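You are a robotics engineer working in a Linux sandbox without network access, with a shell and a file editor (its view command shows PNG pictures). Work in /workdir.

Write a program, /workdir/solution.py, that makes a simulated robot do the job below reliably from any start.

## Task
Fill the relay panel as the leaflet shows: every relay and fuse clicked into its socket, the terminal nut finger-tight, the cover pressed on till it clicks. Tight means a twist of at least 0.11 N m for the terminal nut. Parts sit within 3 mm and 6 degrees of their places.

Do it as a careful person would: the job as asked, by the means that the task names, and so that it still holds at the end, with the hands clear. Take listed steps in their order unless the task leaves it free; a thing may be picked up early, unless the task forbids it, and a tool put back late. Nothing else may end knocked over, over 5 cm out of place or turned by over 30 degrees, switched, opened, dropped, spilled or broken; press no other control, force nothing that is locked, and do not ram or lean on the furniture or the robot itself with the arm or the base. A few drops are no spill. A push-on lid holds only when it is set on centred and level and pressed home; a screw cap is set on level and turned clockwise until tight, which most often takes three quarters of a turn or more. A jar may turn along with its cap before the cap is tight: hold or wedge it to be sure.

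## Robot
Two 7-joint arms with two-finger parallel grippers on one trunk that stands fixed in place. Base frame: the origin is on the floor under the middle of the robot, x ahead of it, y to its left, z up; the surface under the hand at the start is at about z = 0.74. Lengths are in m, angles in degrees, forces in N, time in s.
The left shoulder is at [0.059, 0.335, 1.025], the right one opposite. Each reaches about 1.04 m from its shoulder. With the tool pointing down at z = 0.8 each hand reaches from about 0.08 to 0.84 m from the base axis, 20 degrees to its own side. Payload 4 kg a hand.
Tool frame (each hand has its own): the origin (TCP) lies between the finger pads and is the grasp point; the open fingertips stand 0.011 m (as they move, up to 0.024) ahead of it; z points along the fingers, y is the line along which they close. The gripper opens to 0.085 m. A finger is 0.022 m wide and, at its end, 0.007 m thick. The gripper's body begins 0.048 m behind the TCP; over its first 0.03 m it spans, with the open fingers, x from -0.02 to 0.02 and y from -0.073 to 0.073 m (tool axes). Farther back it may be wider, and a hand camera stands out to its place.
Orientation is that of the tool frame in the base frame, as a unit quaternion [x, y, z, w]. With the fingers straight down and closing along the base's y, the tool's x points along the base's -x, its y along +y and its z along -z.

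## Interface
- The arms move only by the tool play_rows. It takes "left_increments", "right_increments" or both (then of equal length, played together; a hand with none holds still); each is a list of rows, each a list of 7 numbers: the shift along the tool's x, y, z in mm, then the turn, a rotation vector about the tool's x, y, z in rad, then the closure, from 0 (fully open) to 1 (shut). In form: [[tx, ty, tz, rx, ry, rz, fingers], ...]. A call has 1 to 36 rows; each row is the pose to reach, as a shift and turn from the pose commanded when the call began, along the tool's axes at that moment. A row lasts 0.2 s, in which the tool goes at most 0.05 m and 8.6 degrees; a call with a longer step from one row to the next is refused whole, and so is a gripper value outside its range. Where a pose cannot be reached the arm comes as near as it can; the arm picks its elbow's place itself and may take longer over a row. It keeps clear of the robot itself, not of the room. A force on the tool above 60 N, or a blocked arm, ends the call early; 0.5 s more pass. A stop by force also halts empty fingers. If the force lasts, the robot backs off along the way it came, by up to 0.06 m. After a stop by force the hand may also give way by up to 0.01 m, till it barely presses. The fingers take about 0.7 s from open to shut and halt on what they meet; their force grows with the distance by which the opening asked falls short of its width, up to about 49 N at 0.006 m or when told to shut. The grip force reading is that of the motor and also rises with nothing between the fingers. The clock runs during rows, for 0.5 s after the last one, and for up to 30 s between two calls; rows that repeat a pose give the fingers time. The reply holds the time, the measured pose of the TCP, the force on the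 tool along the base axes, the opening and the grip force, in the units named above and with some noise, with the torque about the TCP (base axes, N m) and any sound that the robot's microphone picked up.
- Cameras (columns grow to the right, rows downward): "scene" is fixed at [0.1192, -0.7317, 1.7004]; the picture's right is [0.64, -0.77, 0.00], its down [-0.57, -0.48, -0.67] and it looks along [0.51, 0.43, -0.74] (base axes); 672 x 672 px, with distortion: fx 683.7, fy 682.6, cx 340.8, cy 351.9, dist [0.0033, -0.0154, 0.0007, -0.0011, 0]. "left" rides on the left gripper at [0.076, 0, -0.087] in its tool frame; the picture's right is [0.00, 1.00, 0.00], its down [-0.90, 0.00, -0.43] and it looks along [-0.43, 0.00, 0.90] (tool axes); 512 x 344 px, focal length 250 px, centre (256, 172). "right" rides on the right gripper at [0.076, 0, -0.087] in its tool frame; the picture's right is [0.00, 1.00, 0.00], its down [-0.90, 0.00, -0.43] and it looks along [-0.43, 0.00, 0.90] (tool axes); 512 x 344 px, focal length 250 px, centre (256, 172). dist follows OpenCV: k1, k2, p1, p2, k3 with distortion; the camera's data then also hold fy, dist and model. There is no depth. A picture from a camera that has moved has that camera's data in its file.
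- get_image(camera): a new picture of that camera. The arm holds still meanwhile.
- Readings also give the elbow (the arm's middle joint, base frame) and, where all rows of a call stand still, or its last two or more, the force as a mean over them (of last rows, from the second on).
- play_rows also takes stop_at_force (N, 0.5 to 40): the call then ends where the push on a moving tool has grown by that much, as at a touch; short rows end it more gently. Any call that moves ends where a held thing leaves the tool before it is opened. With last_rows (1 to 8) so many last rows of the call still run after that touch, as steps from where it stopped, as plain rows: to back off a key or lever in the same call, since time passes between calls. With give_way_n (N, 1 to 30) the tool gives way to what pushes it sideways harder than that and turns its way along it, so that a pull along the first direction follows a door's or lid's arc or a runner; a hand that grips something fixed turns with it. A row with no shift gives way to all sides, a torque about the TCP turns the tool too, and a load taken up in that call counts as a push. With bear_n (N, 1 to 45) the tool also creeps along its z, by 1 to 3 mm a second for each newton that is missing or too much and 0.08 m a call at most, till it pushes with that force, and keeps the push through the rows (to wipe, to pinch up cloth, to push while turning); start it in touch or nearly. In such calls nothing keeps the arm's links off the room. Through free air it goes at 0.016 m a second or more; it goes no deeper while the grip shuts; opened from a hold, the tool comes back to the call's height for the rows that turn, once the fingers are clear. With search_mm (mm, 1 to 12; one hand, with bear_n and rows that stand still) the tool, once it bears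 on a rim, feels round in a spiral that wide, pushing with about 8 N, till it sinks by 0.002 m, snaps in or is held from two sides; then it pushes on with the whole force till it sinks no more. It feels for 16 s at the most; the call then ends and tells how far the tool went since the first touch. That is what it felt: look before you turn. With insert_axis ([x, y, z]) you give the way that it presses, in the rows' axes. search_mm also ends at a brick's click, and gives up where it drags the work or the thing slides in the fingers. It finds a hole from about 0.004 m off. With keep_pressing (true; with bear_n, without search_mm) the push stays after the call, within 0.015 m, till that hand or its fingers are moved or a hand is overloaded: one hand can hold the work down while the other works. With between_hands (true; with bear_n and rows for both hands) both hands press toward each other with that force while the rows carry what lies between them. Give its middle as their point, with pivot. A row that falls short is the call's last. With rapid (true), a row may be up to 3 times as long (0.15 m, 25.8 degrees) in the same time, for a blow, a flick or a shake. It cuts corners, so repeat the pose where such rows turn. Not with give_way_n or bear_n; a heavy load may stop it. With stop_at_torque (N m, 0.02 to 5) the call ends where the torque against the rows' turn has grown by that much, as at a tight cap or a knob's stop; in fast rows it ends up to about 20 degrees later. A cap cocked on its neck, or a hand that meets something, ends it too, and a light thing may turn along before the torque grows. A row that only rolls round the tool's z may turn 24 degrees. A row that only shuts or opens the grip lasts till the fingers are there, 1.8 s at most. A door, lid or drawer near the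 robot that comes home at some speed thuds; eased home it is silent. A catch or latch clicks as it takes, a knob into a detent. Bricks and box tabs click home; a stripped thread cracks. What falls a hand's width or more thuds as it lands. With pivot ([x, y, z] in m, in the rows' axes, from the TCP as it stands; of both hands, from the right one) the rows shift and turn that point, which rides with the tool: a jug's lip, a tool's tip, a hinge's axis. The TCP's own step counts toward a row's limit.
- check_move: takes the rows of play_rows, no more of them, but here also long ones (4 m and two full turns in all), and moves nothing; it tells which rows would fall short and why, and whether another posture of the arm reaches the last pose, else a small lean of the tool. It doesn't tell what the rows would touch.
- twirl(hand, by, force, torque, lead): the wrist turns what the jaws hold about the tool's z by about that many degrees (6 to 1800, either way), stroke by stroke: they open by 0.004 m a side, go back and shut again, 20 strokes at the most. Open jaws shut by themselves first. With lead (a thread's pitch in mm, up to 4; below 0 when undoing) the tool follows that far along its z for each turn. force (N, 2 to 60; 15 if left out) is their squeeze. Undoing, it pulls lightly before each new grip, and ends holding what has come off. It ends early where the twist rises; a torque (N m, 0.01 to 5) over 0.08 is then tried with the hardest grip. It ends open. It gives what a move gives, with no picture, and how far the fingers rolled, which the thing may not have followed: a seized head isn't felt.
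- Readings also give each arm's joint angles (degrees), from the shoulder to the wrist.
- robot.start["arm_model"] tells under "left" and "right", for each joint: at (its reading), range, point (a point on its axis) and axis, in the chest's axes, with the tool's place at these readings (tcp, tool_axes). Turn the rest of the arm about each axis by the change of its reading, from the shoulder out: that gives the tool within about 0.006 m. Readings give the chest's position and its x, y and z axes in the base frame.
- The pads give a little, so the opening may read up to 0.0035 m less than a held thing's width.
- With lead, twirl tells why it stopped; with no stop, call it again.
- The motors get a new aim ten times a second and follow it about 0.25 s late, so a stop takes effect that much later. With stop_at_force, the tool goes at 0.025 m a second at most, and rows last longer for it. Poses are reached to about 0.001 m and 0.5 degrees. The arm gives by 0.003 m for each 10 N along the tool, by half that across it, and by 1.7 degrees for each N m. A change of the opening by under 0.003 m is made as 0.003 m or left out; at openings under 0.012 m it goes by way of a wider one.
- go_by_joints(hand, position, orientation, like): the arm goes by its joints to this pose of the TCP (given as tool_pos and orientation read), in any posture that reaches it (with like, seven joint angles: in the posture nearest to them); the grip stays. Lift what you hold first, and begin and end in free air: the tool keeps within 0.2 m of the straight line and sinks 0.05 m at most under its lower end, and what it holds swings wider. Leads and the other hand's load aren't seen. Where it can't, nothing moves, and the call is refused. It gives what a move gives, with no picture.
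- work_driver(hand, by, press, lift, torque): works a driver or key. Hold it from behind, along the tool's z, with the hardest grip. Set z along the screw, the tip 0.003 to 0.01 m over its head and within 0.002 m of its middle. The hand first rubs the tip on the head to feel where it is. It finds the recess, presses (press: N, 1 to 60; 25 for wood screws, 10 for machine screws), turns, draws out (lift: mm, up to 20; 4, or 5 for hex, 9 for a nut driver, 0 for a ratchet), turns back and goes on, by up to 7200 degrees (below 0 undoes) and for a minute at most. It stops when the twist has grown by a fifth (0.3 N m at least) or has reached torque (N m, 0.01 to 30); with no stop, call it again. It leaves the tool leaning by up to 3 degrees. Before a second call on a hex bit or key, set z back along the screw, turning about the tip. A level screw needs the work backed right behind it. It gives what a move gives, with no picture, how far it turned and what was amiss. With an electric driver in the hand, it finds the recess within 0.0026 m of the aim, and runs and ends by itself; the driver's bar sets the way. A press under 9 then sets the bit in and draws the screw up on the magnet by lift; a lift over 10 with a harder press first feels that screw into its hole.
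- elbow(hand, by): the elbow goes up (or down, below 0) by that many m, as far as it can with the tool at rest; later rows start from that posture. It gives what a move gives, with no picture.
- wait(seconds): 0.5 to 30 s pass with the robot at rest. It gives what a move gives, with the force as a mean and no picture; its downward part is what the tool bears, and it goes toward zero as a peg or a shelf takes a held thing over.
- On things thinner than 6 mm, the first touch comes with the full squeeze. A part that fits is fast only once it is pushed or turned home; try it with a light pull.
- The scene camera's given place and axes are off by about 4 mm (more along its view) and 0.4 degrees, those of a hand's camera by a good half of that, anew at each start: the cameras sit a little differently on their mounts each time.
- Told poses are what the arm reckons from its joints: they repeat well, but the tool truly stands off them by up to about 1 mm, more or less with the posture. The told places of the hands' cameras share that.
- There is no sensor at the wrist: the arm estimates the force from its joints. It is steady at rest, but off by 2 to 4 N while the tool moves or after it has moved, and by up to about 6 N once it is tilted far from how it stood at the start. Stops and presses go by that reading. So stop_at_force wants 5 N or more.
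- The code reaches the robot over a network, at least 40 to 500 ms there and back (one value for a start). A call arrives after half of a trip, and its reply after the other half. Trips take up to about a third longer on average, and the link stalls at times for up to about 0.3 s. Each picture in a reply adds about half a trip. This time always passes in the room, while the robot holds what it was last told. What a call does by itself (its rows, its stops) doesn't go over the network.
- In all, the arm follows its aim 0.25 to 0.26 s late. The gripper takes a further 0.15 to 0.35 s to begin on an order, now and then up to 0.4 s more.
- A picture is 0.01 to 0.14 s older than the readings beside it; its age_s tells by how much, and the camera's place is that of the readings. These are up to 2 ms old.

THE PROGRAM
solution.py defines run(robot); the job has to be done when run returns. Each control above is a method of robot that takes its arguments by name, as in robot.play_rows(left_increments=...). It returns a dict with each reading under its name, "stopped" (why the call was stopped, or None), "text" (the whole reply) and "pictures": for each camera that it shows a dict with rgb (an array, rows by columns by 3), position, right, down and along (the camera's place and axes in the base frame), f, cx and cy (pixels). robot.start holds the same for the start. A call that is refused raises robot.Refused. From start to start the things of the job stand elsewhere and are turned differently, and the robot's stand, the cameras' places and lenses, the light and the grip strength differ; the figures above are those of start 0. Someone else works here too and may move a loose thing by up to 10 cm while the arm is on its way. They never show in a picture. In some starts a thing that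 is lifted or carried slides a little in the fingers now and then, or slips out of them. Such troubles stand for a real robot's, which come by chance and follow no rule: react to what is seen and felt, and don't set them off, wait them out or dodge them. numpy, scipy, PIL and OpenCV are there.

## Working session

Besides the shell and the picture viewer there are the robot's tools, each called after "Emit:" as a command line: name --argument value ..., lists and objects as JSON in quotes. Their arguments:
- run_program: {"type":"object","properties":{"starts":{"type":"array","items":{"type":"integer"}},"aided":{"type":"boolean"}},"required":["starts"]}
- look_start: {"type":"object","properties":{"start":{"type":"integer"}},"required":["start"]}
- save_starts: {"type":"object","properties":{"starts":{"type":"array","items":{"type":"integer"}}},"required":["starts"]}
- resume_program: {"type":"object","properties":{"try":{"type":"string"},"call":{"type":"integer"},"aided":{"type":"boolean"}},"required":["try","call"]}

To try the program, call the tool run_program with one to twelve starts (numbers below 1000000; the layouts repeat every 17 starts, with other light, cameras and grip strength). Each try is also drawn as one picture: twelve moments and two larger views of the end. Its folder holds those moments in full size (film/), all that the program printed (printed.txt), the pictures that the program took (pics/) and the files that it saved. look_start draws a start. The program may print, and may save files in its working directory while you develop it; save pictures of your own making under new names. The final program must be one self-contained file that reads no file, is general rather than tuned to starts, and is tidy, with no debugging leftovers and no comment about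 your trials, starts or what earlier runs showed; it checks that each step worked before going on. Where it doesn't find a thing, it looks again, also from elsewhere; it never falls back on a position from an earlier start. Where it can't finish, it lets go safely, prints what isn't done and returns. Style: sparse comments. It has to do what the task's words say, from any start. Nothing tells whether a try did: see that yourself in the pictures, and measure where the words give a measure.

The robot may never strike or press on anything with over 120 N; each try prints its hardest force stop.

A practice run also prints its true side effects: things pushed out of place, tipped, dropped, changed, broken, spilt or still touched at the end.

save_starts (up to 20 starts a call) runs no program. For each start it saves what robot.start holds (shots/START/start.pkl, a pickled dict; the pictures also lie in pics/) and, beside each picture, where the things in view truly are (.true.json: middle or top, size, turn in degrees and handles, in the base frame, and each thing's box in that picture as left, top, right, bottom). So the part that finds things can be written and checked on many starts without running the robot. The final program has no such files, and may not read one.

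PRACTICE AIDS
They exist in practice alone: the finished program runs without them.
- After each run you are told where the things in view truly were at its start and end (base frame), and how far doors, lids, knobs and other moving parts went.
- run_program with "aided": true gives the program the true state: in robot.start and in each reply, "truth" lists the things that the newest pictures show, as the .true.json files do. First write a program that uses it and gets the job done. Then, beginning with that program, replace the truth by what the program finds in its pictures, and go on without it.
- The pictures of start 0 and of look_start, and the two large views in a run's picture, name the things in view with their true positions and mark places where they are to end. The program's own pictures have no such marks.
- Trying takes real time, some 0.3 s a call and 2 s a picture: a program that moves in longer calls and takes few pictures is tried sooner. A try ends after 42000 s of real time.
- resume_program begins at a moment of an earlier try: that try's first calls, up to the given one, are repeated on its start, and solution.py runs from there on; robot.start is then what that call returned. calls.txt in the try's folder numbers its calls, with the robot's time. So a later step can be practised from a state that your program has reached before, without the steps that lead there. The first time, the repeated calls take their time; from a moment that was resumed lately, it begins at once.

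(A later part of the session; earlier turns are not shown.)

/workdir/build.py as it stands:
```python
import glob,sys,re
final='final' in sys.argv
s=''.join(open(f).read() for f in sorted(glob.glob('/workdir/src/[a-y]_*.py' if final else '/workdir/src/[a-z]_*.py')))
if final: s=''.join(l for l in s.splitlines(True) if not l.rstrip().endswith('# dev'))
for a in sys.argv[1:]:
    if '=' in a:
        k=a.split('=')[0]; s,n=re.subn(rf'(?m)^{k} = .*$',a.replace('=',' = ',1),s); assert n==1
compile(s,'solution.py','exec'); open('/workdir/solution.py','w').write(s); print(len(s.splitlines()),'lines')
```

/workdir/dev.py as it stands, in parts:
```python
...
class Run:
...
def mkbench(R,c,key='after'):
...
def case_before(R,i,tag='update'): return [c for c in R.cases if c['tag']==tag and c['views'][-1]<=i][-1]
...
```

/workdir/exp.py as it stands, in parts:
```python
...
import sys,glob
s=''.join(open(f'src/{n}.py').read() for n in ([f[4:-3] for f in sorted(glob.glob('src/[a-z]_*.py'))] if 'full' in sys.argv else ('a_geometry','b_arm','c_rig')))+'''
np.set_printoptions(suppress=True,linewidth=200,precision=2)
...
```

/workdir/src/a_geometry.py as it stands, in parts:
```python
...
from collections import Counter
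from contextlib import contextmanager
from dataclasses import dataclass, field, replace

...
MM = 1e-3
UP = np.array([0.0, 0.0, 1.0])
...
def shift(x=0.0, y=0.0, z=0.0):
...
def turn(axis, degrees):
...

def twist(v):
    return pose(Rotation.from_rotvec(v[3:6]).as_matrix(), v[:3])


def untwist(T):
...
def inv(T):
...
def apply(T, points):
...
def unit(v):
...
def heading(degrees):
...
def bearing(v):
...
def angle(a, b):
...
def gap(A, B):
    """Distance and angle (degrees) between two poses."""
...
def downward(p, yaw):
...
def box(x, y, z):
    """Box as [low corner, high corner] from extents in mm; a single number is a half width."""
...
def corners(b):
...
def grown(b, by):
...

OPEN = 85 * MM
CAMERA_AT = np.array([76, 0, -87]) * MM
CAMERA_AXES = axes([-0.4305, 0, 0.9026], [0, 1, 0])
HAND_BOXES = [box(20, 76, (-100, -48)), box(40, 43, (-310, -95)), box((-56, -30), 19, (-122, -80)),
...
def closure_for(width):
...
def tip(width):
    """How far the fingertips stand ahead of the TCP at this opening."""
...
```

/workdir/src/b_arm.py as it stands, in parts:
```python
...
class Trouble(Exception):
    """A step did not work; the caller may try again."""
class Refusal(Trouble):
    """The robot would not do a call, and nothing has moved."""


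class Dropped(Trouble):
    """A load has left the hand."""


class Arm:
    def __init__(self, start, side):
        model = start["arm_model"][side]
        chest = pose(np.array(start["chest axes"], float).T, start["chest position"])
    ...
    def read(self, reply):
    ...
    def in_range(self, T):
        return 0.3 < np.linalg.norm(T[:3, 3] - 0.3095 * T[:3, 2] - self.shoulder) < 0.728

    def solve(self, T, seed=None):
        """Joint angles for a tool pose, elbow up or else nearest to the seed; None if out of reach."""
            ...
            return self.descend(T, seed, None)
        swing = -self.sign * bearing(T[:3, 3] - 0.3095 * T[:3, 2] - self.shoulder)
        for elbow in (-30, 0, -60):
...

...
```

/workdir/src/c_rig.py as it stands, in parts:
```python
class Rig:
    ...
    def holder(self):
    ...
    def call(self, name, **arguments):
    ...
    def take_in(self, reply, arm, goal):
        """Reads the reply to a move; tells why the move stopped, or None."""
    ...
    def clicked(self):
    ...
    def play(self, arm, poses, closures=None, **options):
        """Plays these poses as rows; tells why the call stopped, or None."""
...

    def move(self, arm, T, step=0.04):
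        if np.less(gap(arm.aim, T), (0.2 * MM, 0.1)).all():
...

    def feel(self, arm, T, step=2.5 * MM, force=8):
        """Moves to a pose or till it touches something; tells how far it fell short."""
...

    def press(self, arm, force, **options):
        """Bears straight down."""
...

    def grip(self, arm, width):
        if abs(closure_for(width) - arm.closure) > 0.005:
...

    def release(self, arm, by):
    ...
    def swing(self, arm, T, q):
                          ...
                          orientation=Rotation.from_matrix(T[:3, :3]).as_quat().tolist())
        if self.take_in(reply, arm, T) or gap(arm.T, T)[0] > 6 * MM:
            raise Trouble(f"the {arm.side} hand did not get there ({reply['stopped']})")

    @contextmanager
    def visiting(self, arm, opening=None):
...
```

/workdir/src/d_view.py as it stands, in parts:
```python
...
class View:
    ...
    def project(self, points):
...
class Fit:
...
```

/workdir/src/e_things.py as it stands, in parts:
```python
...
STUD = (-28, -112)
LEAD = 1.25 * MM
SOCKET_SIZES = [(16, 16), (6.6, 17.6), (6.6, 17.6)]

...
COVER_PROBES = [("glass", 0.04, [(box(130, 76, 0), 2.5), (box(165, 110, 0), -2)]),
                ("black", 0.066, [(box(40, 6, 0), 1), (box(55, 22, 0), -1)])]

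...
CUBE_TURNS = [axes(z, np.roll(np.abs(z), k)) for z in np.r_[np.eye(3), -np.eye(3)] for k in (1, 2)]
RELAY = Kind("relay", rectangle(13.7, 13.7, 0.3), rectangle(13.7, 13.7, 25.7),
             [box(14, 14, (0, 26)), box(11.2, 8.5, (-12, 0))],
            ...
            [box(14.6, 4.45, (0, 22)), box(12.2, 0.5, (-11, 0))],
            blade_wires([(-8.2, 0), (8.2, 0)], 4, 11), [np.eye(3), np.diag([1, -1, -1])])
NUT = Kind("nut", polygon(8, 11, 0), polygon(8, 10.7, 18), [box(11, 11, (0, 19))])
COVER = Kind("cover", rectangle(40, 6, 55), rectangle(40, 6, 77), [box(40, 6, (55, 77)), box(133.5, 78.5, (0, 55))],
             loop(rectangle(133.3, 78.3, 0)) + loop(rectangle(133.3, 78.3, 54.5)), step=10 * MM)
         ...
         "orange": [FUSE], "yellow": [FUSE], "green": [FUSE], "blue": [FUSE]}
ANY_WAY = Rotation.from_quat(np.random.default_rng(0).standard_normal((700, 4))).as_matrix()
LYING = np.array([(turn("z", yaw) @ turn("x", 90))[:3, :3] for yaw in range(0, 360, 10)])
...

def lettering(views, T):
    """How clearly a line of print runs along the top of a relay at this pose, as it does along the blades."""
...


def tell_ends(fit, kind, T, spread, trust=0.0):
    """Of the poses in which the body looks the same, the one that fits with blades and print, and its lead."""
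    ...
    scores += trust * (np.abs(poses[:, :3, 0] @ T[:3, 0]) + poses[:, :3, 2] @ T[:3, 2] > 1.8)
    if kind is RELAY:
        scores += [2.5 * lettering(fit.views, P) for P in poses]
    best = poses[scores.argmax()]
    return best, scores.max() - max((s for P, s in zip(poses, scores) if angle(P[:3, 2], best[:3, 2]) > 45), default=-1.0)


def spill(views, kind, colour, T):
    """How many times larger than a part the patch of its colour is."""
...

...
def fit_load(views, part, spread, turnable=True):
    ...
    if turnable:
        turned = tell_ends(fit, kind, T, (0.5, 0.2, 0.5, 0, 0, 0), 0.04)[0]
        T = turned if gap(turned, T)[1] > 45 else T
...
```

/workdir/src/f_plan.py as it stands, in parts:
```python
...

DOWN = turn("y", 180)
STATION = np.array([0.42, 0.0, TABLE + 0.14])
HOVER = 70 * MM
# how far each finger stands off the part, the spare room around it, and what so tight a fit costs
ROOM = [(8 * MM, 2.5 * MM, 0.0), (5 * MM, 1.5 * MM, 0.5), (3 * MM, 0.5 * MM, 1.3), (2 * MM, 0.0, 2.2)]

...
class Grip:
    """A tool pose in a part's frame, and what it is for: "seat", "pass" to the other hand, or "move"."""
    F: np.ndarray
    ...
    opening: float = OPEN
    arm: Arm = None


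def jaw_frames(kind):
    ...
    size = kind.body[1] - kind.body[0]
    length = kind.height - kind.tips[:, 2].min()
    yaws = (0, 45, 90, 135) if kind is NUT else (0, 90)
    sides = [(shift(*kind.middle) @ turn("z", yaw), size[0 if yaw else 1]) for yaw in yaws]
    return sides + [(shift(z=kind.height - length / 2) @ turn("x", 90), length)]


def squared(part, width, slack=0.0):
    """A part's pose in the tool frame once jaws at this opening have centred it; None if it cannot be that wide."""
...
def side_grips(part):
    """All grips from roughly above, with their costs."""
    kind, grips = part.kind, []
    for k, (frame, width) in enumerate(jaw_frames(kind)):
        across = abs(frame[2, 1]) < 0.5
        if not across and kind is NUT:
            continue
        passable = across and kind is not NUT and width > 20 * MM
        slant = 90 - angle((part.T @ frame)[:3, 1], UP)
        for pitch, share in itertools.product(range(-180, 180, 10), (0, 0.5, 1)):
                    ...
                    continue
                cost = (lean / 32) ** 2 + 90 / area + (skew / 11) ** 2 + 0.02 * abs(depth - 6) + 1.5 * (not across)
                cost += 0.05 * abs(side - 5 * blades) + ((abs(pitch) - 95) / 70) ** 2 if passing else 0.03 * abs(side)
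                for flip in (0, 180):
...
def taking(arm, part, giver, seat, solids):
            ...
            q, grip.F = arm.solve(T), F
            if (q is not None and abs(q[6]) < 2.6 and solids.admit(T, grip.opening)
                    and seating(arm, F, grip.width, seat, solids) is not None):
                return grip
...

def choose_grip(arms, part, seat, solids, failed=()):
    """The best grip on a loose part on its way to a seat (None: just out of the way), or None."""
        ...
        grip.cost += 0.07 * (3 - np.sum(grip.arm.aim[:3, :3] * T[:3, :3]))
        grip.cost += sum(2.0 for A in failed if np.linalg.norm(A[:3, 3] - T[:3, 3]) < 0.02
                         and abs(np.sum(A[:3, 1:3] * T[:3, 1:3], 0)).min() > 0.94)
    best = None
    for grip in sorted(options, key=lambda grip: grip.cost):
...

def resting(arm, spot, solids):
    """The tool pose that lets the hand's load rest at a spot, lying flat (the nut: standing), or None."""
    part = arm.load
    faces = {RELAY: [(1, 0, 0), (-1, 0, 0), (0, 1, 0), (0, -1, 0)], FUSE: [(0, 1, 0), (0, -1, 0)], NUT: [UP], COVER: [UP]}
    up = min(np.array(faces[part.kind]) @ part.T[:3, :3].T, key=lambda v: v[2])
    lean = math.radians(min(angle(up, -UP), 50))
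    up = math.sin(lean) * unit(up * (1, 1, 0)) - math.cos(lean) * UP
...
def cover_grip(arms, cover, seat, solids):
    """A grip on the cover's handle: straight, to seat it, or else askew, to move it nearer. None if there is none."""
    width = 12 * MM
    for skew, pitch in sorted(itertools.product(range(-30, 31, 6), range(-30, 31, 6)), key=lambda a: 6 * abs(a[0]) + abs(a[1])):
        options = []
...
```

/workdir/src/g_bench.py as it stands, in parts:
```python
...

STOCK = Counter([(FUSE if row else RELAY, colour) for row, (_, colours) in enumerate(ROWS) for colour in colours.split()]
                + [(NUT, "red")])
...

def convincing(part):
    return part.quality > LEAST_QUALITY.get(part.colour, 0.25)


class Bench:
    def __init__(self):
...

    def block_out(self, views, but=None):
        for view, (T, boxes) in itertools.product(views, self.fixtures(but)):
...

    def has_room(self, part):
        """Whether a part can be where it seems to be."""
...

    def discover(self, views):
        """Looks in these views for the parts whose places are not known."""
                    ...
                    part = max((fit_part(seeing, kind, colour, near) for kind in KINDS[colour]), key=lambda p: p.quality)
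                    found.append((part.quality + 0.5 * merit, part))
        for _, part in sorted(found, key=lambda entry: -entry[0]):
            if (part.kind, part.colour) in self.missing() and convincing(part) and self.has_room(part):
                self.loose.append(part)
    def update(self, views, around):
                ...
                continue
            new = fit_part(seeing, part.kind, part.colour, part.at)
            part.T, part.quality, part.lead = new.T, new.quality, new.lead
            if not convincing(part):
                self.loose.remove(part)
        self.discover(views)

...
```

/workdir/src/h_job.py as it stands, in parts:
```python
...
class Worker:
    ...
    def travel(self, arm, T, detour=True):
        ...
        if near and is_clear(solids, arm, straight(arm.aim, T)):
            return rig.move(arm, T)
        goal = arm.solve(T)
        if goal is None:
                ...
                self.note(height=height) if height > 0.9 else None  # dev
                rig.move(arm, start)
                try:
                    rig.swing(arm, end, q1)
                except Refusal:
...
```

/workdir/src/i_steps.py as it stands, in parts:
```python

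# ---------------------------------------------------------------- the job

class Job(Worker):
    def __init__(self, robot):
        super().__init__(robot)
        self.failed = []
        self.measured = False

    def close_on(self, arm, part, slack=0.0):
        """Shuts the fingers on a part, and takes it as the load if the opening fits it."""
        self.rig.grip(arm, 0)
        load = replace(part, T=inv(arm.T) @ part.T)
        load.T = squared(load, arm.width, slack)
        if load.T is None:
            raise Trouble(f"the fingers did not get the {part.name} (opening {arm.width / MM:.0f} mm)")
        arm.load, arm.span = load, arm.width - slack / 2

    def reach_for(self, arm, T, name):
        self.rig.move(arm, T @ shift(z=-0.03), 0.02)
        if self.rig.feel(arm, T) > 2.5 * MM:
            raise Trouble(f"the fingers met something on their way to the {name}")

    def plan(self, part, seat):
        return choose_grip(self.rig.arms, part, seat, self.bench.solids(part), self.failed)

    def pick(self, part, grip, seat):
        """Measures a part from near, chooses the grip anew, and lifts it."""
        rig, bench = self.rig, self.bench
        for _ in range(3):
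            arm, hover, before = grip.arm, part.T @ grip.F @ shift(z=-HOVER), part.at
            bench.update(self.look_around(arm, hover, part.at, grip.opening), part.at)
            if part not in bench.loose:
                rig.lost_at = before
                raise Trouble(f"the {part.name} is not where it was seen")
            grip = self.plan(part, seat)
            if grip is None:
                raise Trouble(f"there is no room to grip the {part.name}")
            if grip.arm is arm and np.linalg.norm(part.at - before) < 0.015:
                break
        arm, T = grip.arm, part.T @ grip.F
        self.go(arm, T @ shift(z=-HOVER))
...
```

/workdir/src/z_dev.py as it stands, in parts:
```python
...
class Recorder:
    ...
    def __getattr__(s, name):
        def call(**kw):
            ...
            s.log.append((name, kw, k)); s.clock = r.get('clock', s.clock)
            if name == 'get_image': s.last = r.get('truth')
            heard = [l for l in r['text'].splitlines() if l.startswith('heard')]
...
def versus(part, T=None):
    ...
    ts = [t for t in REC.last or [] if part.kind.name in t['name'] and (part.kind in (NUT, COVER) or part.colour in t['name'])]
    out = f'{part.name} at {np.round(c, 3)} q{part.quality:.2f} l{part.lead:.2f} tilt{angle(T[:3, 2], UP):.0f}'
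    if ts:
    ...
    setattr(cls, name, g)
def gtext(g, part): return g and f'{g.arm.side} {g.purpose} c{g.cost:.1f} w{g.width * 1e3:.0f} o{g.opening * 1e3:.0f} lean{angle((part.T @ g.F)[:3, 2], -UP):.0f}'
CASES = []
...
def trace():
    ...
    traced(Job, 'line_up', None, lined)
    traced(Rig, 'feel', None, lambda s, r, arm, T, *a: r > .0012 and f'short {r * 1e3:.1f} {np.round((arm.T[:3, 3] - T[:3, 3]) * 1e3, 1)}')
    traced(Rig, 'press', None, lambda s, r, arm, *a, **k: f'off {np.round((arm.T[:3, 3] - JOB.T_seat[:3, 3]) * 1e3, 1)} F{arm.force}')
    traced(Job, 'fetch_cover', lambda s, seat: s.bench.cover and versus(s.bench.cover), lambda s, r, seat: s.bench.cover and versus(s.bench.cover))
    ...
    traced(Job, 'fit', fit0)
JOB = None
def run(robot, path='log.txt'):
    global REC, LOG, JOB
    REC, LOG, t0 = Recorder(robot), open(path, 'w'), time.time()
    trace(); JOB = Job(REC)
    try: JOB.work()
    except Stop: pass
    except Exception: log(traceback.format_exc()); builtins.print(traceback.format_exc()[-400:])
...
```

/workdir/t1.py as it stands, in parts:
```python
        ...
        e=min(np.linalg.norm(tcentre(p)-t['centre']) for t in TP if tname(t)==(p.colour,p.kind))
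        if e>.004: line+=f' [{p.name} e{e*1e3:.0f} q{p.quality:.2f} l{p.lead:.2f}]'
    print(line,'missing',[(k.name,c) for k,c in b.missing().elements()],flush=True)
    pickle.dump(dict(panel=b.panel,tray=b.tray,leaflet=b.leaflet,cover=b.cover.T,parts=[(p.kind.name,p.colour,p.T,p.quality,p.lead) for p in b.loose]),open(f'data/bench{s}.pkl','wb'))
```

```bash
cd /workdir; rm -rf src_bak2; cp -r src src_bak2; python - <<'EOF'
import re
def edit(f,*pairs):
    s=open(f'src/{f}.py').read()
    for a,b in pairs:
        if isinstance(a,tuple): i=s.index(a[0]); j=s.index(a[1],i) if a[1] else len(s); s=s[:i]+b+s[j:]
        else:
            assert s.count(a)==1,(f,a,s.count(a)); s=s.replace(a,b)
    open(f'src/{f}.py','w').write(s)
open('ed.py','w').write('''def edit(f,*pairs):
    s=open(f'/workdir/src/{f}.py').read()
    for a,b in pairs:
        if isinstance(a,tuple): i=s.index(a[0]); j=s.index(a[1],i) if a[1] else len(s); s=s[:i]+b+s[j:]
        else:
            assert s.count(a)==1,(f,a,s.count(a)); s=s.replace(a,b)
    open(f'/workdir/src/{f}.py','w').write(s)
''')
edit('b_arm',
('''    """The robot would not do a call, and nothing has moved."""
''','''    """The robot would not make a move, or not all of it, though it met nothing."""
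'''),
('''    """A load has left the hand."""
''','''    """A load has left the hand."""


class Stuck(Trouble):
    """Nothing more can be done about a part for now."""
'''),
('''        return 0.3 < np.linalg.norm(T[:3, 3] - 0.3095 * T[:3, 2] - self.shoulder) < 0.728
''','''        wrist = T[:3, 3] - WRIST * T[:3, 2]
        own, other = np.linalg.norm(wrist - self.shoulder * [(1, 1, 1), (1, -1, 1)], axis=1)
        return 0.3 < own < 0.728 and other > 0.33 and own + other > 0.74
'''),
("bearing(T[:3, 3] - 0.3095 * T[:3, 2] - self.shoulder)","bearing(T[:3, 3] - WRIST * T[:3, 2] - self.shoulder)"))
edit('a_geometry',("OPEN = 85 * MM\n","OPEN = 85 * MM\nWRIST = 309.5 * MM\n"))
edit('c_rig',
(("    def move(","    def feel("),'''    def check_arrival(self, arm, T, stopped):
        if stopped or gap(arm.T, T)[0] > 6 * MM:
            raise (Trouble if stopped else Refusal)(f"the {arm.side} hand did not get there ({stopped or 'out of reach'})")

    def move(self, arm, T, step=0.04):
        if not np.less(gap(arm.aim, T), (0.2 * MM, 0.1)).all():
            self.check_arrival(arm, T, self.line(arm, T, step))

'''),
(("    def press(","    def grip("),'''    def wiggle_in(self, arm):
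        """Feels round for the way in under the load, and bears down once it is found."""
        self.play(arm, [arm.aim] * 5, bear_n=45, search_mm=4, insert_axis=(-arm.aim[2, :3]).tolist())

    def shove(self, arm):
        self.feel(arm, shift(z=-0.026) @ arm.aim, 1.8 * MM, 40)

    def twirl(self, arm, degrees):
        """One stroke on the nut, clockwise or back; tells whether it met the torque."""
        reply = self.call("twirl", hand=arm.side, by=degrees, force=15, torque=TORQUE, lead=math.copysign(LEAD / MM, degrees))
        self.take_in(reply, arm, None)
        arm.closure = closure_for(arm.width)
        return "torque asked for" in reply["text"]

'''),
('''        if self.take_in(reply, arm, T) or gap(arm.T, T)[0] > 6 * MM:
            raise Trouble(f"the {arm.side} hand did not get there ({reply['stopped']})")
''','''        self.check_arrival(arm, T, self.take_in(reply, arm, T))
'''))
edit('e_things',
("LEAD = 1.25 * MM\n","LEAD, TORQUE = 1.25 * MM, 0.2\n"),
("[(box(40, 6, 0), 1), (box(55, 22, 0), -1)]","[(box(40, 7, 0), 1), (box(55, 22, 0), -1)]"),
("[box(11, 11, (0, 19))])","[box(11, 11, (0, 19))], turns=OVER)"),
("blade_wires([(-8.2, 0), (8.2, 0)], 4, 11), [np.eye(3), np.diag([1, -1, -1])])","blade_wires([(-8.2, 0), (8.2, 0)], 4, 11), OVER)"),
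("RELAY = Kind(","OVER = [np.eye(3), np.diag([1, -1, -1])]\nRELAY = Kind("),
("rectangle(40, 6, 55), rectangle(40, 6, 77), [box(40, 6, (55, 77))","rectangle(40, 7, 55), rectangle(40, 7, 77), [box(40, 7, (55, 77))"),
(("def lettering","def tell_ends"),'''FACE_X, FACE_Y = np.mgrid[-10:11, -10:11]


def face_score(views, T, score):
    """The mean score of the upright pictures (a pixel a mm) of a face at this pose, by how squarely it is seen."""
    points = apply(T, np.dstack([FACE_X, FACE_Y, 0 * FACE_X]).reshape(-1, 3) * MM)
    got, weights = 0.0, 0.3
    for view in views:
        facing = float(unit(view.eye - T[:3, 3]) @ T[:3, 2])
        u, v, free = (a.reshape(FACE_X.shape) for a in view.place(np.float32(apply(inv(view.T), points).T[None])))
        if facing > 0.3 and free.mean() > 0.7:
            patch = cv2.remap(view.value, u, v, cv2.INTER_LINEAR)
            got, weights = got + facing * score(patch / (patch.mean() + 0.2)), weights + facing
    return got / weights


def lettered(patch):
    marks = np.abs(np.gradient(patch, axis=0))
    line = min(marks[(np.abs(FACE_Y) < 4) & (side * FACE_X > 0)].mean() for side in (-1, 1))
    return line - 2 * max(marks[side * FACE_Y > 5].mean() for side in (-1, 1))


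def holed(patch):
    radius = np.hypot(FACE_X, FACE_Y)
    return np.median(patch[np.abs(radius - 7) < 1.5]) - np.percentile(patch[radius < 4], 30) - 0.12


def markings(views, kind, T):
    """How far its ends speak for a pose: a relay's top has a line of print along the blades, the nut's foot a hole."""
    top = T @ shift(z=kind.height)
    if kind is RELAY:
        return 2.5 * np.clip(face_score(views, top, lettered), 0, 0.05)
    if kind is NUT:
        return face_score(views, T @ DOWN, holed) - face_score(views, top, holed)
    return 0.0


'''),
('''    if kind is RELAY:
        scores += [2.5 * lettering(fit.views, P) for P in poses]
''','''    scores += [markings(fit.views, kind, P) for P in poses]
'''))
edit('a_geometry',("def twist(v):",'DOWN = turn("y", 180)\n\n\ndef twist(v):'))
edit('f_plan',
('DOWN = turn("y", 180)\n',''),
('''what it is for: "seat", "pass" to the other hand, or "move"."""''','''what it is for: "seat", "pass" to the other hand, "move" or "drag"."""'''),
("    arm: Arm = None\n","    arm: Arm = None\n    pull: np.ndarray = None\n"),
(("    length = kind.height - kind.tips","def squared"),'''    yaws = (0, 45, 90, 135) if kind is NUT else (0, 90)
    return [(shift(*kind.middle) @ turn("z", yaw), size[0 if yaw else 1]) for yaw in yaws]


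'''),
('''    for k, (frame, width) in enumerate(jaw_frames(kind)):
        across = abs(frame[2, 1]) < 0.5
        if not across and kind is NUT:
            continue
        passable = across and kind is not NUT and width > 20 * MM
''','''    for frame, width in jaw_frames(kind):
        passable = kind is not NUT and width > 20 * MM
'''),
(" + 1.5 * (not across)\n"," + (kind is NUT) * abs(pitch) / 12\n"),
('''            if (q is not None and abs(q[6]) < 2.6 and solids.admit(T, grip.opening)
                    and seating''','''            if (q is not None and abs(q[6]) < 2.6 and arm.solve(T @ shift(z=-0.05)) is not None
                    and solids.admit(T, grip.opening) and seating'''),
('''        grip.cost += sum(2.0 for A in failed if np.linalg.norm(A[:3, 3] - T[:3, 3]) < 0.02
                         and abs(np.sum(A[:3, 1:3] * T[:3, 1:3], 0)).min() > 0.94)
''','''        grip.cost += 2 * times_tried(T, failed)
'''),
("def choose_grip(",'''def times_tried(T, poses):
    return sum(np.linalg.norm(A[:3, 3] - T[:3, 3]) < 0.02 and abs(np.sum(A[:3, 1:3] * T[:3, 1:3], 0)).min() > 0.94
               for A in poses)


def choose_grip('''),
("def resting(",'''def pulls(part, things):
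    """Shifts that slide a part to a place with more room or nearer to the robot, the best first."""
    points, options = apply(part.T, part.kind.skin) + 3 * MM * UP, []
    least = min(things.clearance(points), 2 * MM) - MM
    for direction, length in itertools.product(range(0, 360, 20), (0.025, 0.045, 0.08)):
        pull = heading(direction) * length
        x, y, _ = end = part.at + pull
        if 0.3 < x < max(0.79, part.at[0]) and all(things.clearance(points + share * pull) > least
                                                   for share in np.linspace(0.1, 1, 10)):
            room = min(things.distances(end[None]).min(), 0.05)
            options.append((room - 0.1 * length - 0.5 * max(0, x - 0.73) - 0.5 * max(0, abs(y) - 0.4), pull))
    return [pull for _, pull in sorted(options, key=lambda option: -option[0])]


def dragging(arms, part, pull, solids, failed):
    """The way to set the shut fingertips on a part and draw it along, or None."""
    top = np.r_[part.at[:2], apply(part.T, corners(part.kind.body))[:, 2].max()]
    ends = rectangle(11, 7, tip(0) / MM)
    for lean, aside, arm in itertools.product(range(0, 51, 10), (0, 30, -30), arms):
        for yaw in sorted(range(0, 360, 45), key=lambda yaw: angle(heading(yaw), arm.aim[:3, 0])):
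            T = sighting(top, yaw, lean, bearing(top - arm.shoulder) + aside)
            tips = ends @ T[:3, :3].T
            T[:3, 3] = top - tips[tips[:, 2] < tips[:, 2].min() + 2 * MM].mean(0)
            way = [T @ shift(z=-HOVER), T @ shift(z=-0.03), T, shift(*pull / 2) @ T, shift(*pull) @ T]
            if times_tried(T, failed) or not all(arm.in_range(A) and solids.admit(A, 0.0, 2 * MM) for A in way):
                continue
            q = arm.solve(T)
            if q is not None and abs(q[6]) < 2.6 and all(arm.solve(A, q) is not None for A in way):
                return Grip(inv(part.T) @ T, 0.0, "drag", DRAG_COST, 0.0, arm, pull)
    return None


def resting('''),
("HOVER = 70 * MM\n","HOVER = 70 * MM\nDRAG_COST = 9.5\n"),
(("    faces = {RELAY","    lean = math.radians(min"),'''    axis = part.T[:3, 2]
    if part.kind in (NUT, COVER):
        up = axis if axis[2] < -0.4 else np.cross(axis, (0, 1, 0)) * -np.sign(axis[0] + 1e-9)
    else:
        faces = part.T[:3, :2].T if part.kind is RELAY else part.T[:3, 1:2].T
        up = min(np.r_[faces, -faces], key=lambda face: face[2])
'''),
("    width = 12 * MM\n","    width = 2 * COVER.body[1, 1]\n"))
edit('g_bench',
('''    def block_out(''','''    def update_cover(self, views):
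        """Measures the cover by its handle; tells whether that is still there, and if not, looks for it."""
        fit = Fit(views, "black", self.cover.at)
        self.cover.T = fit.settle(COVER.bare, self.cover.T, (6, 6, 1.5, 0.5, 0.5, 4), (3 * MM, MM, 0))
        if fit.quality(COVER.bare, self.cover.T) > 0.35:
            return True
        self.find_cover(views)
        return False

    def block_out('''),
(("    def has_room","    def discover"),'''    def over_panel(self, point):
        return (np.abs(apply(inv(self.panel), point)[:2]) < PANEL_BOXES[1][1, :2]).all()

    def credible(self, part):
        """Whether a part shows clearly enough, and can be where it seems to be."""
        inside = self.solids(part).distances(apply(part.T, part.kind.filling[::7])).min(0) < -MM
        like_socket = part.colour in LEAST_QUALITY and self.over_panel(part.at)
        return (part.quality > (0.28 if like_socket else LEAST_QUALITY.get(part.colour, 0.25)) and inside.mean() < 0.25
                and part.at[0] > 0.235 and abs(part.at[1] - self.panel[1, 3]) < 0.64)

'''),
('''def convincing(part):
    return part.quality > LEAST_QUALITY.get(part.colour, 0.25)


''',''),
("found.append((part.quality + 0.5 * merit, part))","found.append((part.quality + 0.5 * merit - 0.2 * self.over_panel(part.at), part))"),
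("and convincing(part) and self.has_room(part):","and self.credible(part):"),
('''            new = fit_part(seeing, part.kind, part.colour, part.at)
            part.T, part.quality, part.lead = new.T, new.quality, new.lead
            if not convincing(part):
                self.loose.remove(part)
''','''            before = part.at
            new = fit_part(seeing, part.kind, part.colour, before)
            part.T, part.quality, part.lead = new.T, new.quality, new.lead
            if not self.credible(part):
                self.loose.remove(part)
                self.ruled_out.append((before, part.colour))
'''))
EOF
grep -n "lead" src/[a-y]_*.py | grep -v '^src/c_rig'
```

```text
src/e_things.py:109:    lead: float = 0.0
src/e_things.py:163:    """Of the poses in which the body looks the same, the one that fits with blades and print, and its lead."""
src/e_things.py:194:    T, lead = tell_ends(fit, kind, seeds[0], (0.6, 0.6, 0.6, 2, 2, 2))
src/e_things.py:197:    return Part(kind, colour, T, fit.quality(kind.bare, T) - 0.25 * excess, lead)
src/g_bench.py:99:            part.T, part.quality, part.lead = new.T, new.quality, new.lead
```

```bash
cd /workdir; python - <<'EOF'
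from ed import edit
edit('a_geometry',("from contextlib import contextmanager\n","from contextlib import contextmanager, suppress\n"))
edit('e_things',("    lead: float = 0.0\n",""),
(", the one that fits with blades and print, and its lead.",", the one that fits with its blades and markings."),
(("    best = poses[scores.argmax()]","def spill"),"    return poses[scores.argmax()]\n\n\n"),
("T, lead = tell_ends","T = tell_ends"),("0.25 * excess, lead)","0.25 * excess)"),("0, 0, 0), 0.04)[0]","0, 0, 0), 0.04)"),
("ANY_WAY = Rot",'''# the leaflet's steps in their order: each part with its place on the panel
STEPS = [[(FUSE if row else RELAY, colour, shift(x * MM, y * MM, SOCKET_TOP * MM) @ turn("z", 90))
          for y, colour in zip(COLUMNS, colours.split())] for row, (x, colours) in enumerate(ROWS)]
STEPS += [[(NUT, "red", shift(*np.multiply(STUD, MM), 44 * MM) @ turn("z", 112.5))],
          [(COVER, "black", shift(z=22 * MM) @ turn("z", 90))]]
ANY_WAY = Rot'''))
edit('f_plan',("(kind is NUT) * abs(pitch) / 12\n","(kind is NUT) * max(0, abs(pitch) - tipped) / 12\n"),
("    kind, grips = part.kind, []\n","    kind, grips = part.kind, []\n    tipped = max(0, angle(part.T[:3, 2], UP) - 50)\n"))
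edit('g_bench',(("STOCK = Counter","LEAST_Q"),"STOCK = Counter((kind, colour) for step in STEPS[:-1] for kind, colour, _ in step)\n"),
("part.T, part.quality, part.lead = new.T, new.quality, new.lead","part.T, part.quality = new.T, new.quality"))
edit('h_job',
('''            return rig.move(arm, T)
        goal''','''            with suppress(Refusal):
                return rig.move(arm, T)
        goal'''),
('''                rig.move(arm, start)
                try:
''','''                try:
                    rig.move(arm, start)
'''))
edit('z_dev',(" l{part.lead:.2f}",""),
("""traced(Rig, 'press', None, lambda s, r, arm, *a, **k: f'off {np.round((arm.T[:3, 3] - JOB.T_seat[:3, 3]) * 1e3, 1)} F{arm.force}')""",
"""for n in ('wiggle_in', 'shove'): traced(Rig, n, None, lambda s, r, arm, *a, **k: f'off {np.round((arm.T[:3, 3] - JOB.T_seat[:3, 3]) * 1e3, 1)} F{arm.force}')"""),
("lean{angle((part.T @ g.F)[:3, 2], -UP):.0f}'","lean{angle((part.T @ g.F)[:3, 2], -UP):.0f}' + ('' if g.pull is None else f' pull{np.round(g.pull * 1e3)}')"),
("r > .0012 and","r > .0012 and a[-1:] != (40,) and"),
("    try: JOB.work()\n","    try: JOB.work(); final_look()\n"),
("JOB = None\n","""JOB = None
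def final_look():
    arm = JOB.rig.arms[1]; JOB.travel(arm, downward(JOB.bench.panel[:3, 3] + (-.08, 0, .33), 0)); JOB.look(arm)
    log('END', JOB.bench.panel[:2, 3].round(4), [(t['centre'], t['yaw'], t['tilt']) for t in REC.last or [] if 'cover' in t['name'] or 'nut' in t['name']])
"""),
("            if name == 'get_image': s.last","            if name == 'twirl' and 'stopped' in r['text']: log('  .', r['text'].splitlines()[-3:])\n            if name == 'get_image': s.last"))
open('src/i_steps.py','w').write('''

# ---------------------------------------------------------------- the job

class Job(Worker):
    def __init__(self, robot):
        super().__init__(robot)
        self.failed = []
        self.measured = self.doubted = False

    @contextmanager
    def trying(self, T):
        """Notes a grip that went wrong, so that another is chosen next time."""
        try:
            yield
        except Trouble:
            self.failed.append(T)
            raise

    def reach_for(self, arm, T, name):
        self.rig.move(arm, T @ shift(z=-0.03), 0.02)
        if self.rig.feel(arm, T) > 2.5 * MM:
            raise Trouble(f"the fingers met something on their way to the {name}")

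    def close_on(self, arm, part, slack=0.0):
        """Shuts the fingers on a part, and takes it as the load if the opening fits it."""
        self.rig.grip(arm, 0)
        load = replace(part, T=inv(arm.T) @ part.T)
        load.T = squared(load, arm.width, slack)
        if load.T is None:
            raise Trouble(f"the fingers did not get the {part.name} (opening {arm.width / MM:.0f} mm)")
        arm.load, arm.span = load, arm.width - slack / 2

    def lift(self, arm, way):
        name = arm.load.name
        if self.rig.feel(arm, shift(*way) @ arm.aim, 5 * MM, 15) > 8 * MM:
            self.rig.release(arm, 5 * MM)
            raise Trouble(f"the {name} does not come free")

    def plan(self, part, seat):
        """The best grip on a loose part, or else the way to drag it to where it can be gripped; or None."""
        arms, solids = self.rig.arms, self.bench.solids(part)

        def grip_at(pull):
            grip = choose_grip(arms, replace(part, T=shift(*pull) @ part.T), seat, solids, self.failed)
            return grip if grip and grip.cost < DRAG_COST else None

        grip = choose_grip(arms, part, seat, solids, self.failed)
        if grip is None or grip.cost > DRAG_COST:
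            ways = pulls(part, Solids(self.bench.things(part)))[:8]
            for pull in itertools.chain(filter(grip_at, ways), ways):
                if drag := dragging(arms, part, pull, solids, self.failed):
                    return drag
        return grip

    def size_up(self, part, grip, seat):
        """Measures a part from near, and gives the grip that suits it as it lies."""
        for _ in range(3):
            arm, T, before = grip.arm, part.T @ grip.F, part.at
            with self.trying(T):
                self.bench.update(self.look_around(arm, T @ shift(z=-HOVER), before, grip.opening), before)
            if part not in self.bench.loose:
                self.rig.lost_at = before
                raise Trouble(f"the {part.name} is not where it was seen")
            grip = self.plan(part, seat)
            if grip is None:
                raise Trouble(f"there is no room to grip the {part.name}")
            if grip.arm is arm and np.linalg.norm(part.at - before) < 0.015:
                break
        return grip

    def drag(self, part, grip):
        rig, arm, T = self.rig, grip.arm, part.T @ grip.F
        rig.move(arm, T @ shift(z=-0.03), 0.02)
        self.reach_for(arm, shift(z=6 * MM) @ T, part.name)
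        if rig.feel(arm, shift(z=-6 * MM) @ T, MM, 6) < 1.5 * MM:
            raise Trouble(f"the fingertips did not meet the {part.name}")
        rig.move(arm, shift(z=-2 * MM) @ arm.aim)
        short = rig.feel(arm, shift(*grip.pull) @ arm.aim, 4 * MM, 15)
        part.T = shift(*grip.pull - short * unit(grip.pull)) @ part.T
        rig.move(arm, shift(z=0.015) @ arm.aim, 0.01)

    def pick(self, part, grip, seat):
        rig, bench = self.rig, self.bench
        grip = self.size_up(part, grip, seat)
        arm, T = grip.arm, part.T @ grip.F
        with self.trying(T):
            self.go(arm, T @ shift(z=-HOVER))
            rig.grip(arm, grip.opening)
            try:
                with rig.visiting(arm, grip.opening):
                    if grip.purpose == "drag":
                        return self.drag(part, grip)
                    self.reach_for(arm, T, part.name)
                    self.close_on(arm, part)
                    bench.loose.remove(part)
                    self.lift(arm, 0.02 * (part.T[:3, 2] if part.T[2, 2] > 0.9 else UP))
            except Trouble:
                rig.lost_at = part.at
                bench.update(self.look_around(arm, T @ shift(z=-HOVER - 0.03), part.at, grip.opening), part.at)
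                raise
        self.measured = grip.purpose == "seat"
        if grip.purpose == "move":
            self.lay_down(arm)

    def lay_down(self, arm):
        rig = self.rig
        T = resting(arm, self.bench.free_spot(), self.bench.solids())
        if T is None:
            raise Trouble(f"there is no place to put the {arm.load.name} down")
        self.go(arm, shift(z=0.05) @ T)
        with rig.visiting(arm):
            rig.move(arm, shift(z=0.015) @ T, 0.02)
            rig.feel(arm, T, 1.5 * MM, 6)
            self.bench.loose.append(replace(arm.load, T=arm.T @ arm.load.T))
            rig.release(arm, 0.012)

    def locate(self, kind, colour):
        """The loose parts of this sort; where none is known, it looks for them."""
        rig, bench = self.rig, self.bench
        for search in (None, lambda: rig.lost_at is None or self.search_near(rig.lost_at), self.survey):
            if search:
                search()
                rig.lost_at = None
            if parts := [part for part in bench.loose if (part.kind, part.colour) == (kind, colour)]:
                return parts
        bench.ruled_out = []
        raise Stuck(f"no {Part(kind, colour, None).name} is to be seen")

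    def fetch(self, kind, colour, seat):
        """Picks up such a part, or else does what brings that nearer."""
        parts = self.locate(kind, colour)
        if plans := [(grip, part) for part in parts if (grip := self.plan(part, seat))]:
            grip, part = min(plans, key=lambda plan: plan[0].cost - 2 * plan[1].quality)
            return self.pick(part, grip, seat)
        pairs = [(np.linalg.norm(part.at - other.at), other) for part in parts for other in self.bench.loose]
        for distance, other in sorted(pairs, key=lambda pair: pair[0]):
            if 0 < distance < 0.06 and (grip := self.plan(other, None)):
                return self.pick(other, grip, None)
        self.failed = []
        self.bench.loose = [part for part in self.bench.loose if part not in parts]
        raise Stuck(f"the {parts[0].name} cannot be gripped")

    def hand_over(self, giver, seat):
        """The other hand takes the part by its top."""
        rig, taker = self.rig, self.rig.other(giver)

        def choose():
            part = replace(giver.load, T=giver.T @ giver.load.T)
            grip = taking(taker, part, (giver.T, giver.span), seat, self.bench.solids())
            if grip is None:
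                raise Trouble(f"the {part.name} cannot be handed over as it is held")
            return part, grip, part.T @ grip.F

        self.go(giver, presenting(giver, inv(giver.load.T)))
        views = [self.look_at_load(giver, giver)]
        part, grip, T = choose()
        for stand in (T @ shift(-0.045, 0, -0.07), T @ shift(0.02, 0, -0.055)):
            if taker.solve(stand) is not None:
                self.travel(taker, stand)
                rig.grip(taker, grip.opening)
                views.append(self.look_at_load(taker, giver))
        self.measure_load(giver, views, (1, 1, 2.5))
        part, grip, T = choose()
        self.travel(taker, T @ shift(z=-0.045))
        rig.grip(taker, grip.opening)
        with rig.visiting(taker, grip.opening):
            self.reach_for(taker, T, part.name)
            self.close_on(taker, part, 4 * MM)
            try:
                rig.release(giver, 0.018)
            finally:
                rig.move(giver, giver.aim @ shift(z=-0.06), 0.02)
            taker.span = taker.width
            self.measure_load(taker, [self.look_at_load(arm, taker) for arm in (giver, taker)], (1, 2, 1.5))
        self.measured = True

    def examine(self, arm):
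        """Shows a part that is held by its top to the other hand's camera."""
        other = self.rig.other(arm)
        T = shift(*STATION) @ turn("x", -arm.sign * 45) @ downward((0, 0, 0), 0) @ shift(z=-20 * MM)
        self.go(arm, T)
        eye = shift(*apply(T, arm.load.at)) @ turn("x", arm.sign * 45) @ downward((0, 0, 0), -90 * arm.sign)
        self.travel(other, eye @ shift(z=-0.085))
        self.rig.grip(other, 0.05)
        self.measure_load(arm, [self.look_at_load(each, arm) for each in (other, arm)], (3, 3, 6))
        self.measured = True

    def line_up(self, arm, place):
        """Hovers with the load over its place on the panel; gives the tool pose at which it sits there."""
        bench, part = self.bench, arm.load
        T = seating(arm, inv(part.T), arm.span, bench.panel @ place, bench.solids())
        self.go(arm, shift(z=0.065 if part.kind is COVER else 0.05) @ T)
        view = self.look_at_load(arm, arm)
        seen = fit_load([view], part, (1, 1, 2), False)[0]
        pixels = [view.project(apply(A, corners(part.kind.body)))[0] for A in (part.T, seen)]
        moved = np.linalg.norm(pixels[1] - pixels[0], axis=1).mean()
        self.note(moved=moved, by=untwist(seen @ inv(part.T)) * (1e3, 1e3, 1e3, 57, 57, 57) if part.kind is COVER else 0)  # dev
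        self.doubted = moved > 4.5 and not self.doubted and part.kind is not COVER
        if self.doubted:
            self.measured = False
            raise Trouble(f"the {part.name} has slid in the fingers")
        view.block(part.T, [grown(b, 2 * MM) for b in part.kind.boxes])
        view.told = arm.T @ view.told
        panel, = adjust([view], [PANEL], [bench.panel], (1.5, 1.5, 0, 0, 0, 0.2), (4, 3, 2, 2, 1.5, 1.5))
        return panel @ inv(bench.panel) @ T

    def lower(self, arm, T, least, most):
        """Lowers the load toward its seat till it touches, which has to be between these heights over it."""
        self.rig.move(arm, shift(z=most + 0.01) @ T, 0.02)
        self.rig.move(arm, shift(z=most + MM) @ T, 5 * MM)
        height = self.rig.feel(arm, T, MM, 6)
        if not least <= height < most:
            raise Trouble(f"the {arm.load.name} does not stand right on its place")
        return height

    def insert(self, arm, place):
        """Presses a relay or fuse into its socket till it clicks."""
        rig, part = self.rig, arm.load
        T = self.line_up(arm, place)
        self.measured, rig.sounds = False, ""
        with rig.visiting(arm):
            self.lower(arm, T, 0, 0.0145)
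            rig.wiggle_in(arm)
            if not rig.clicked() and arm.T[2, 3] - T[2, 3] < 7 * MM:
                rig.shove(arm)
            if not rig.clicked():
                raise Trouble(f"the {part.name} did not click into its socket")
            self.bench.seated.append(replace(part, T=self.bench.panel @ place))
            rig.release(arm, 7 * MM if part.kind is FUSE else 4 * MM)
            rig.move(arm, shift(z=0.03) @ arm.aim, 0.015)

    def screw_on(self, arm, place):
        """Sets the nut on its stud and turns it tight, in eighths of a turn since fuses stand next to it."""
        rig, part = self.rig, arm.load
        T = self.line_up(arm, place)
        self.measured = False
        with rig.visiting(arm):
            height = self.lower(arm, T, 4 * MM, 0.013)
            start, arm.load = arm.aim.copy(), None

            def stroke(depth, degrees):
                rig.move(arm, start @ shift(z=np.clip(depth, 0, height)) @ turn("z", max(0, -degrees)))
                return rig.twirl(arm, degrees)

            depth, tight = 0.0, 0
            while tight < 2 and depth < height + 3 * MM:
                tight = tight + 1 if stroke(depth, 45) else 0
                depth += LEAD / 8
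            self.note(height=height, depth=depth)  # dev
            if tight < 2 or depth < height - 2.5 * MM:
                for back in np.arange(min(depth, height), -MM, -LEAD / 8):
                    stroke(back, -45)
                self.close_on(arm, replace(part, T=arm.T @ part.T))
                self.lift(arm, 0.02 * UP)
                raise Trouble("the nut did not run down its thread")
            self.bench.seated.append(replace(part, T=self.bench.panel @ place))
            rig.move(arm, shift(z=0.03) @ arm.aim, 0.015)

    def fetch_cover(self, seat):
        """Takes the cover by its handle; from too far away it is first drawn nearer."""
        rig, bench = self.rig, self.bench
        if bench.cover is None:
            self.survey()
        for looked in (False, True):
            cover = bench.cover
            grip = cover and cover_grip(rig.arms, cover, seat, bench.solids())
            if grip is None:
                bench.cover = None
                raise Stuck("the cover is out of sight or out of reach")
            arm, T = grip.arm, cover.T @ grip.F
            if not looked and not bench.update_cover(self.look_around(arm, T @ shift(z=-0.1), cover.at, grip.opening, cover)):
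                raise Trouble("the cover is not where it was seen")
        self.go(arm, T @ shift(z=-0.05))
        rig.grip(arm, grip.opening)
        with rig.visiting(arm, grip.opening):
            self.reach_for(arm, T, "cover")
            if grip.purpose == "seat":
                self.close_on(arm, cover)
                bench.cover, self.measured = None, True
                self.lift(arm, 0.04 * UP)
            else:
                rig.grip(arm, 0.022)
                rig.feel(arm, shift(*0.08 * unit((STATION - cover.at) * (1, 0.2, 0))) @ T, 5 * MM, 12)
                cover.T = arm.T @ inv(grip.F)
                rig.grip(arm, grip.opening)
                rig.move(arm, shift(z=0.04) @ arm.aim, 0.01)

    def press_on(self, arm, place):
        """Sets the cover on the panel and presses it home."""
        rig, part = self.rig, arm.load
        T = self.line_up(arm, place)
        rig.sounds = ""
        with rig.visiting(arm):
            if self.lower(arm, T, 0, 0.02) > 4.5 * MM:
                rig.wiggle_in(arm)
            if not rig.clicked() and arm.T[2, 3] - T[2, 3] < 5 * MM:
                rig.shove(arm)
            if not rig.clicked():
                raise Trouble("the cover did not click on")
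            self.bench.seated.append(replace(part, T=self.bench.panel @ place))
            rig.release(arm, 0.03)

    def fit(self, kind, colour, place):
        """Takes such a part step by step to its place on the panel; tells whether it got there."""
        rig, bench, count, setbacks = self.rig, self.bench, len(self.bench.seated), 0
        seat = bench.panel @ place
        for _ in range(16):
            arm = rig.holder()
            try:
                if arm is None:
                    setbacks = 0
                    self.fetch_cover(seat) if kind is COVER else self.fetch(kind, colour, seat)
                elif setbacks > 2 or (arm.load.kind, arm.load.colour) != (kind, colour):
                    self.lay_down(arm)
                elif seating(arm, inv(arm.load.T), arm.span, seat, bench.solids()) is not None:
                    if not self.measured:
                        self.examine(arm)
                    else:
                        {NUT: self.screw_on, COVER: self.press_on}.get(kind, self.insert)(arm, place)
                elif kind is NUT or angle(arm.load.T[:3, 2], -UP) < 60:
                    self.lay_down(arm)
                else:
                    self.hand_over(arm, seat)
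            except Trouble as trouble:
                print(f"Setback: {trouble}.")
                setbacks += 1
                if isinstance(trouble, Stuck):
                    break
            if len(bench.seated) > count:
                return True
        return False

    def insist(self, action, *arguments):
        for _ in range(3):
            try:
                return action(*arguments)
            except Trouble as trouble:
                print(f"Setback: {trouble}.")

    def work(self):
        steps = [list(step) for step in STEPS]
        self.insist(self.survey)
        for step in steps if self.bench.panel is not None else ():
            for _ in range(3):
                step[:] = [item for item in step if not self.fit(*item)]
            if step:
                break
        self.insist(lambda: self.rig.holder() and self.lay_down(self.rig.holder()))
        for arm in self.rig.arms:
            self.insist(self.park, arm)
        undone = [Part(kind, colour, None).name for step in steps for kind, colour, _ in step]
        print(f"Not done: {', '.join(undone)}." if undone else "All parts are in, the nut is tight and the cover is on.")


def run(robot):
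    Job(robot).work()
''')
EOF
python build.py; cat > t.py <<'EOF'
from dev import *
class Dummy: pass
for s,i,xy in ((1,580,(.729,.15)),(4,564,(.875,.057)),(4,638,(.727,-.218)),(4,676,(.726,-.27))):
    R=Run(f'009_start{s}'); c=case_before(R,i); b=mkbench(R,c); p=min(b.loose,key=lambda p:np.linalg.norm(p.at[:2]-xy))
    r=Dummy(); r.start=R.start; J=Job(r); J.bench=b; t0=time.time(); g=J.plan(p,R.panel@STEPS[2][1][2])
    print(s,p.name,p.at,g and (g.purpose,g.arm.side,g.pull,angle((p.T@g.F)[:3,2],-UP)),time.time()-t0)
R=Run('009_start5')
for c in [c for c in R.cases if c['tag']=='update'][-3:]+[dict(views=[750,753,756],around=np.array([.404,.011,.749]))]:
    V=[R.view(k) for k in c['views']]; t=[t for v in V for t in v.truth if 'nut' in t['name']][0]
    p=fit_part(V,NUT,'red',np.array(t['centre'])); print(t['tilt'],angle(p.T[:3,2],UP),p.quality,[markings(V,NUT,p.T@w) for w in NUT.turns])
    b=mkbench(R,case_before(R,698)); b.loose=[p]; J.bench=b; g=J.plan(p,R.panel@STEPS[3][0][2]); print('  ',g.purpose,g.cost,angle((p.T@g.F)[:3,2],-UP),angle(g.F[:3,2],-UP))
    if g.purpose=='move':
        a=g.arm; a.load=replace(p,T=inv(g.F)); a.span=.021; T=resting(a,b.free_spot(),b.solids(p)); print('   rest',angle((T@a.load.T)[:3,2],UP),apply(T,a.load.at)); a.load=None
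EOF
sed -i 's/,p.quality,p.lead/,p.quality/; s/ l{p.lead:.2f}//' t1.py; OMP_NUM_THREADS=1 python t.py
```

```text
1988 lines
1 blue fuse [0.733 0.146 0.745] ('drag', 'left', array([0.025, 0.   , 0.   ]), 0.00011459347208369784) 0.4092235565185547
4 blue fuse [0.871 0.053 0.744] ('drag', 'left', array([-0.075,  0.027,  0.   ]), 30.000000000198497) 0.2817955017089844
4 red fuse [ 0.727 -0.212  0.744] ('drag', 'right', array([0.023, 0.009, 0.   ]), 0.00011459347208369784) 0.4300546646118164
4 red fuse [ 0.727 -0.264  0.744] ('drag', 'right', array([0.019, 0.016, 0.   ]), 0.00011459347208369784) 0.47609519958496094
0 3.110820620572481 0.7259477402064382 [np.float32(0.1080286), np.float32(-0.107221805)]
   seat 0.47255802146661086 3.110820620572481 0.00011459665254114654
90 92.06601937827776 0.69065535935672 [np.float32(0.048497286), np.float32(0.04541427)]
   move 8.051845949023253 32.22619672667393 60.00000000006615Traceback (most recent call last):
  File "/workdir/t.py", line 13, in <module>
    a=g.arm; a.load=replace(p,T=inv(g.F)); a.span=.021; T=resting(a,b.free_spot(),b.solids(p)); print('   rest',angle((T@a.load.T)[:3,2],UP),apply(T,a.load.at)); a.load=None
                                                                                                                       ~^~~~~~~~~
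ValueError: matmul: Input operand 0 does not have enough dimensions (has 0, gufunc core with signature (n?,k),(k,m?)->(n?,m?) requires 1)
```

```bash
cd /workdir; python - <<'EOF'
from ed import edit
edit('f_plan',("solids.admit(T, arm.span + 0.012, 0.0)","solids.admit(T, arm.span + 0.012, 0.0, MM)"))
edit('e_things',("top = T @ shift(z=kind.height)","top = T @ shift(z=2 * kind.middle[2])"))
EOF
cat > t.py <<'EOF'
from dev import *
class Dummy: pass
R=Run('009_start5'); r=Dummy(); r.start=R.start; J=Job(r); P=[]
for c in [c for c in R.cases if c['tag']=='update'][-3:]+[dict(views=[750,753,756],around=np.array([.404,.011,.749]))]:
    V=[R.view(k) for k in c['views']]; t=[t for v in V for t in v.truth or [] if 'nut' in t['name']]
    if not t: continue
    t=t[0]; p=fit_part(V,NUT,'red',np.array(t['centre'])); print(t['tilt'],angle(p.T[:3,2],UP),p.T[:3,2],p.quality,[markings(V,NUT,p.T@w) for w in NUT.turns])
    for F in (p.T@DOWN,p.T@shift(z=.018)):
        print('    ',[(round(float(unit(v.eye-F[:3,3])@F[:3,2]),2),round(float(face_score([v],F,lambda a:(P.append(cv2.resize(np.uint8(a*150),(100,100))[...,None].repeat(3,2)),holed(a))[1])),2)) for v in V])
    b=mkbench(R,case_before(R,698)); b.loose=[p]; J.bench=b; g=J.plan(p,R.panel@STEPS[3][0][2]); print('  ',g.purpose,g.cost,angle((p.T@g.F)[:3,2],-UP),angle(g.F[:3,2],-UP))
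    if g.purpose=='move':
        a=g.arm; a.load=replace(p,T=inv(g.F)); a.span=.021; T=resting(a,b.free_spot(),b.solids(p)); print('   rest',T is not None and (angle((T@a.load.T)[:3,2],UP),apply(T,a.load.at))); a.load=None
sheet(P,'v/a.png',8)
EOF
OMP_NUM_THREADS=1 python t.py
```

```text
0 3.110820620572481 [-0.021  0.05   0.999] 0.7259477402064382 [np.float32(0.10722183), np.float32(-0.107221805)]
     [(-0.92, 0.0), (-0.95, 0.0), (-0.93, 0.0)]
     [(0.9, -0.09), (0.94, -0.09), (0.92, -0.09)]
   seat 0.47056824023435206 3.110820620572481 0.00011459665254114654
90 92.06601937827776 [ 0.814 -0.58  -0.036] 0.69065535935672 [np.float32(0.048497286), np.float32(-0.048497286)]
     [(0.03, 0.0), (0.04, 0.0), (0.42, 0.05)]
     [(-0.12, 0.0), (-0.14, 0.0), (-0.5, 0.0)]
   move 8.050269904016478 32.22619672667393 60.00000000006615
   rest (10.000000000682434, array([0.34 , 0.035, 0.754]))
180 176.5302201183561 [ 0.06  -0.006 -0.998] 0.7655219681907901 [np.float32(0.33567986), np.float32(-0.33567992)]
     [(0.73, 0.28), (0.73, 0.25), (0.73, 0.28)]
     [(-0.76, 0.0), (-0.76, 0.0), (-0.77, 0.0)]
   move 8.010637604178147 36.709794496348444 139.9999999998634
   rest (90.00000000003682, array([ 0.415, -0.085,  0.76 ]))
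```

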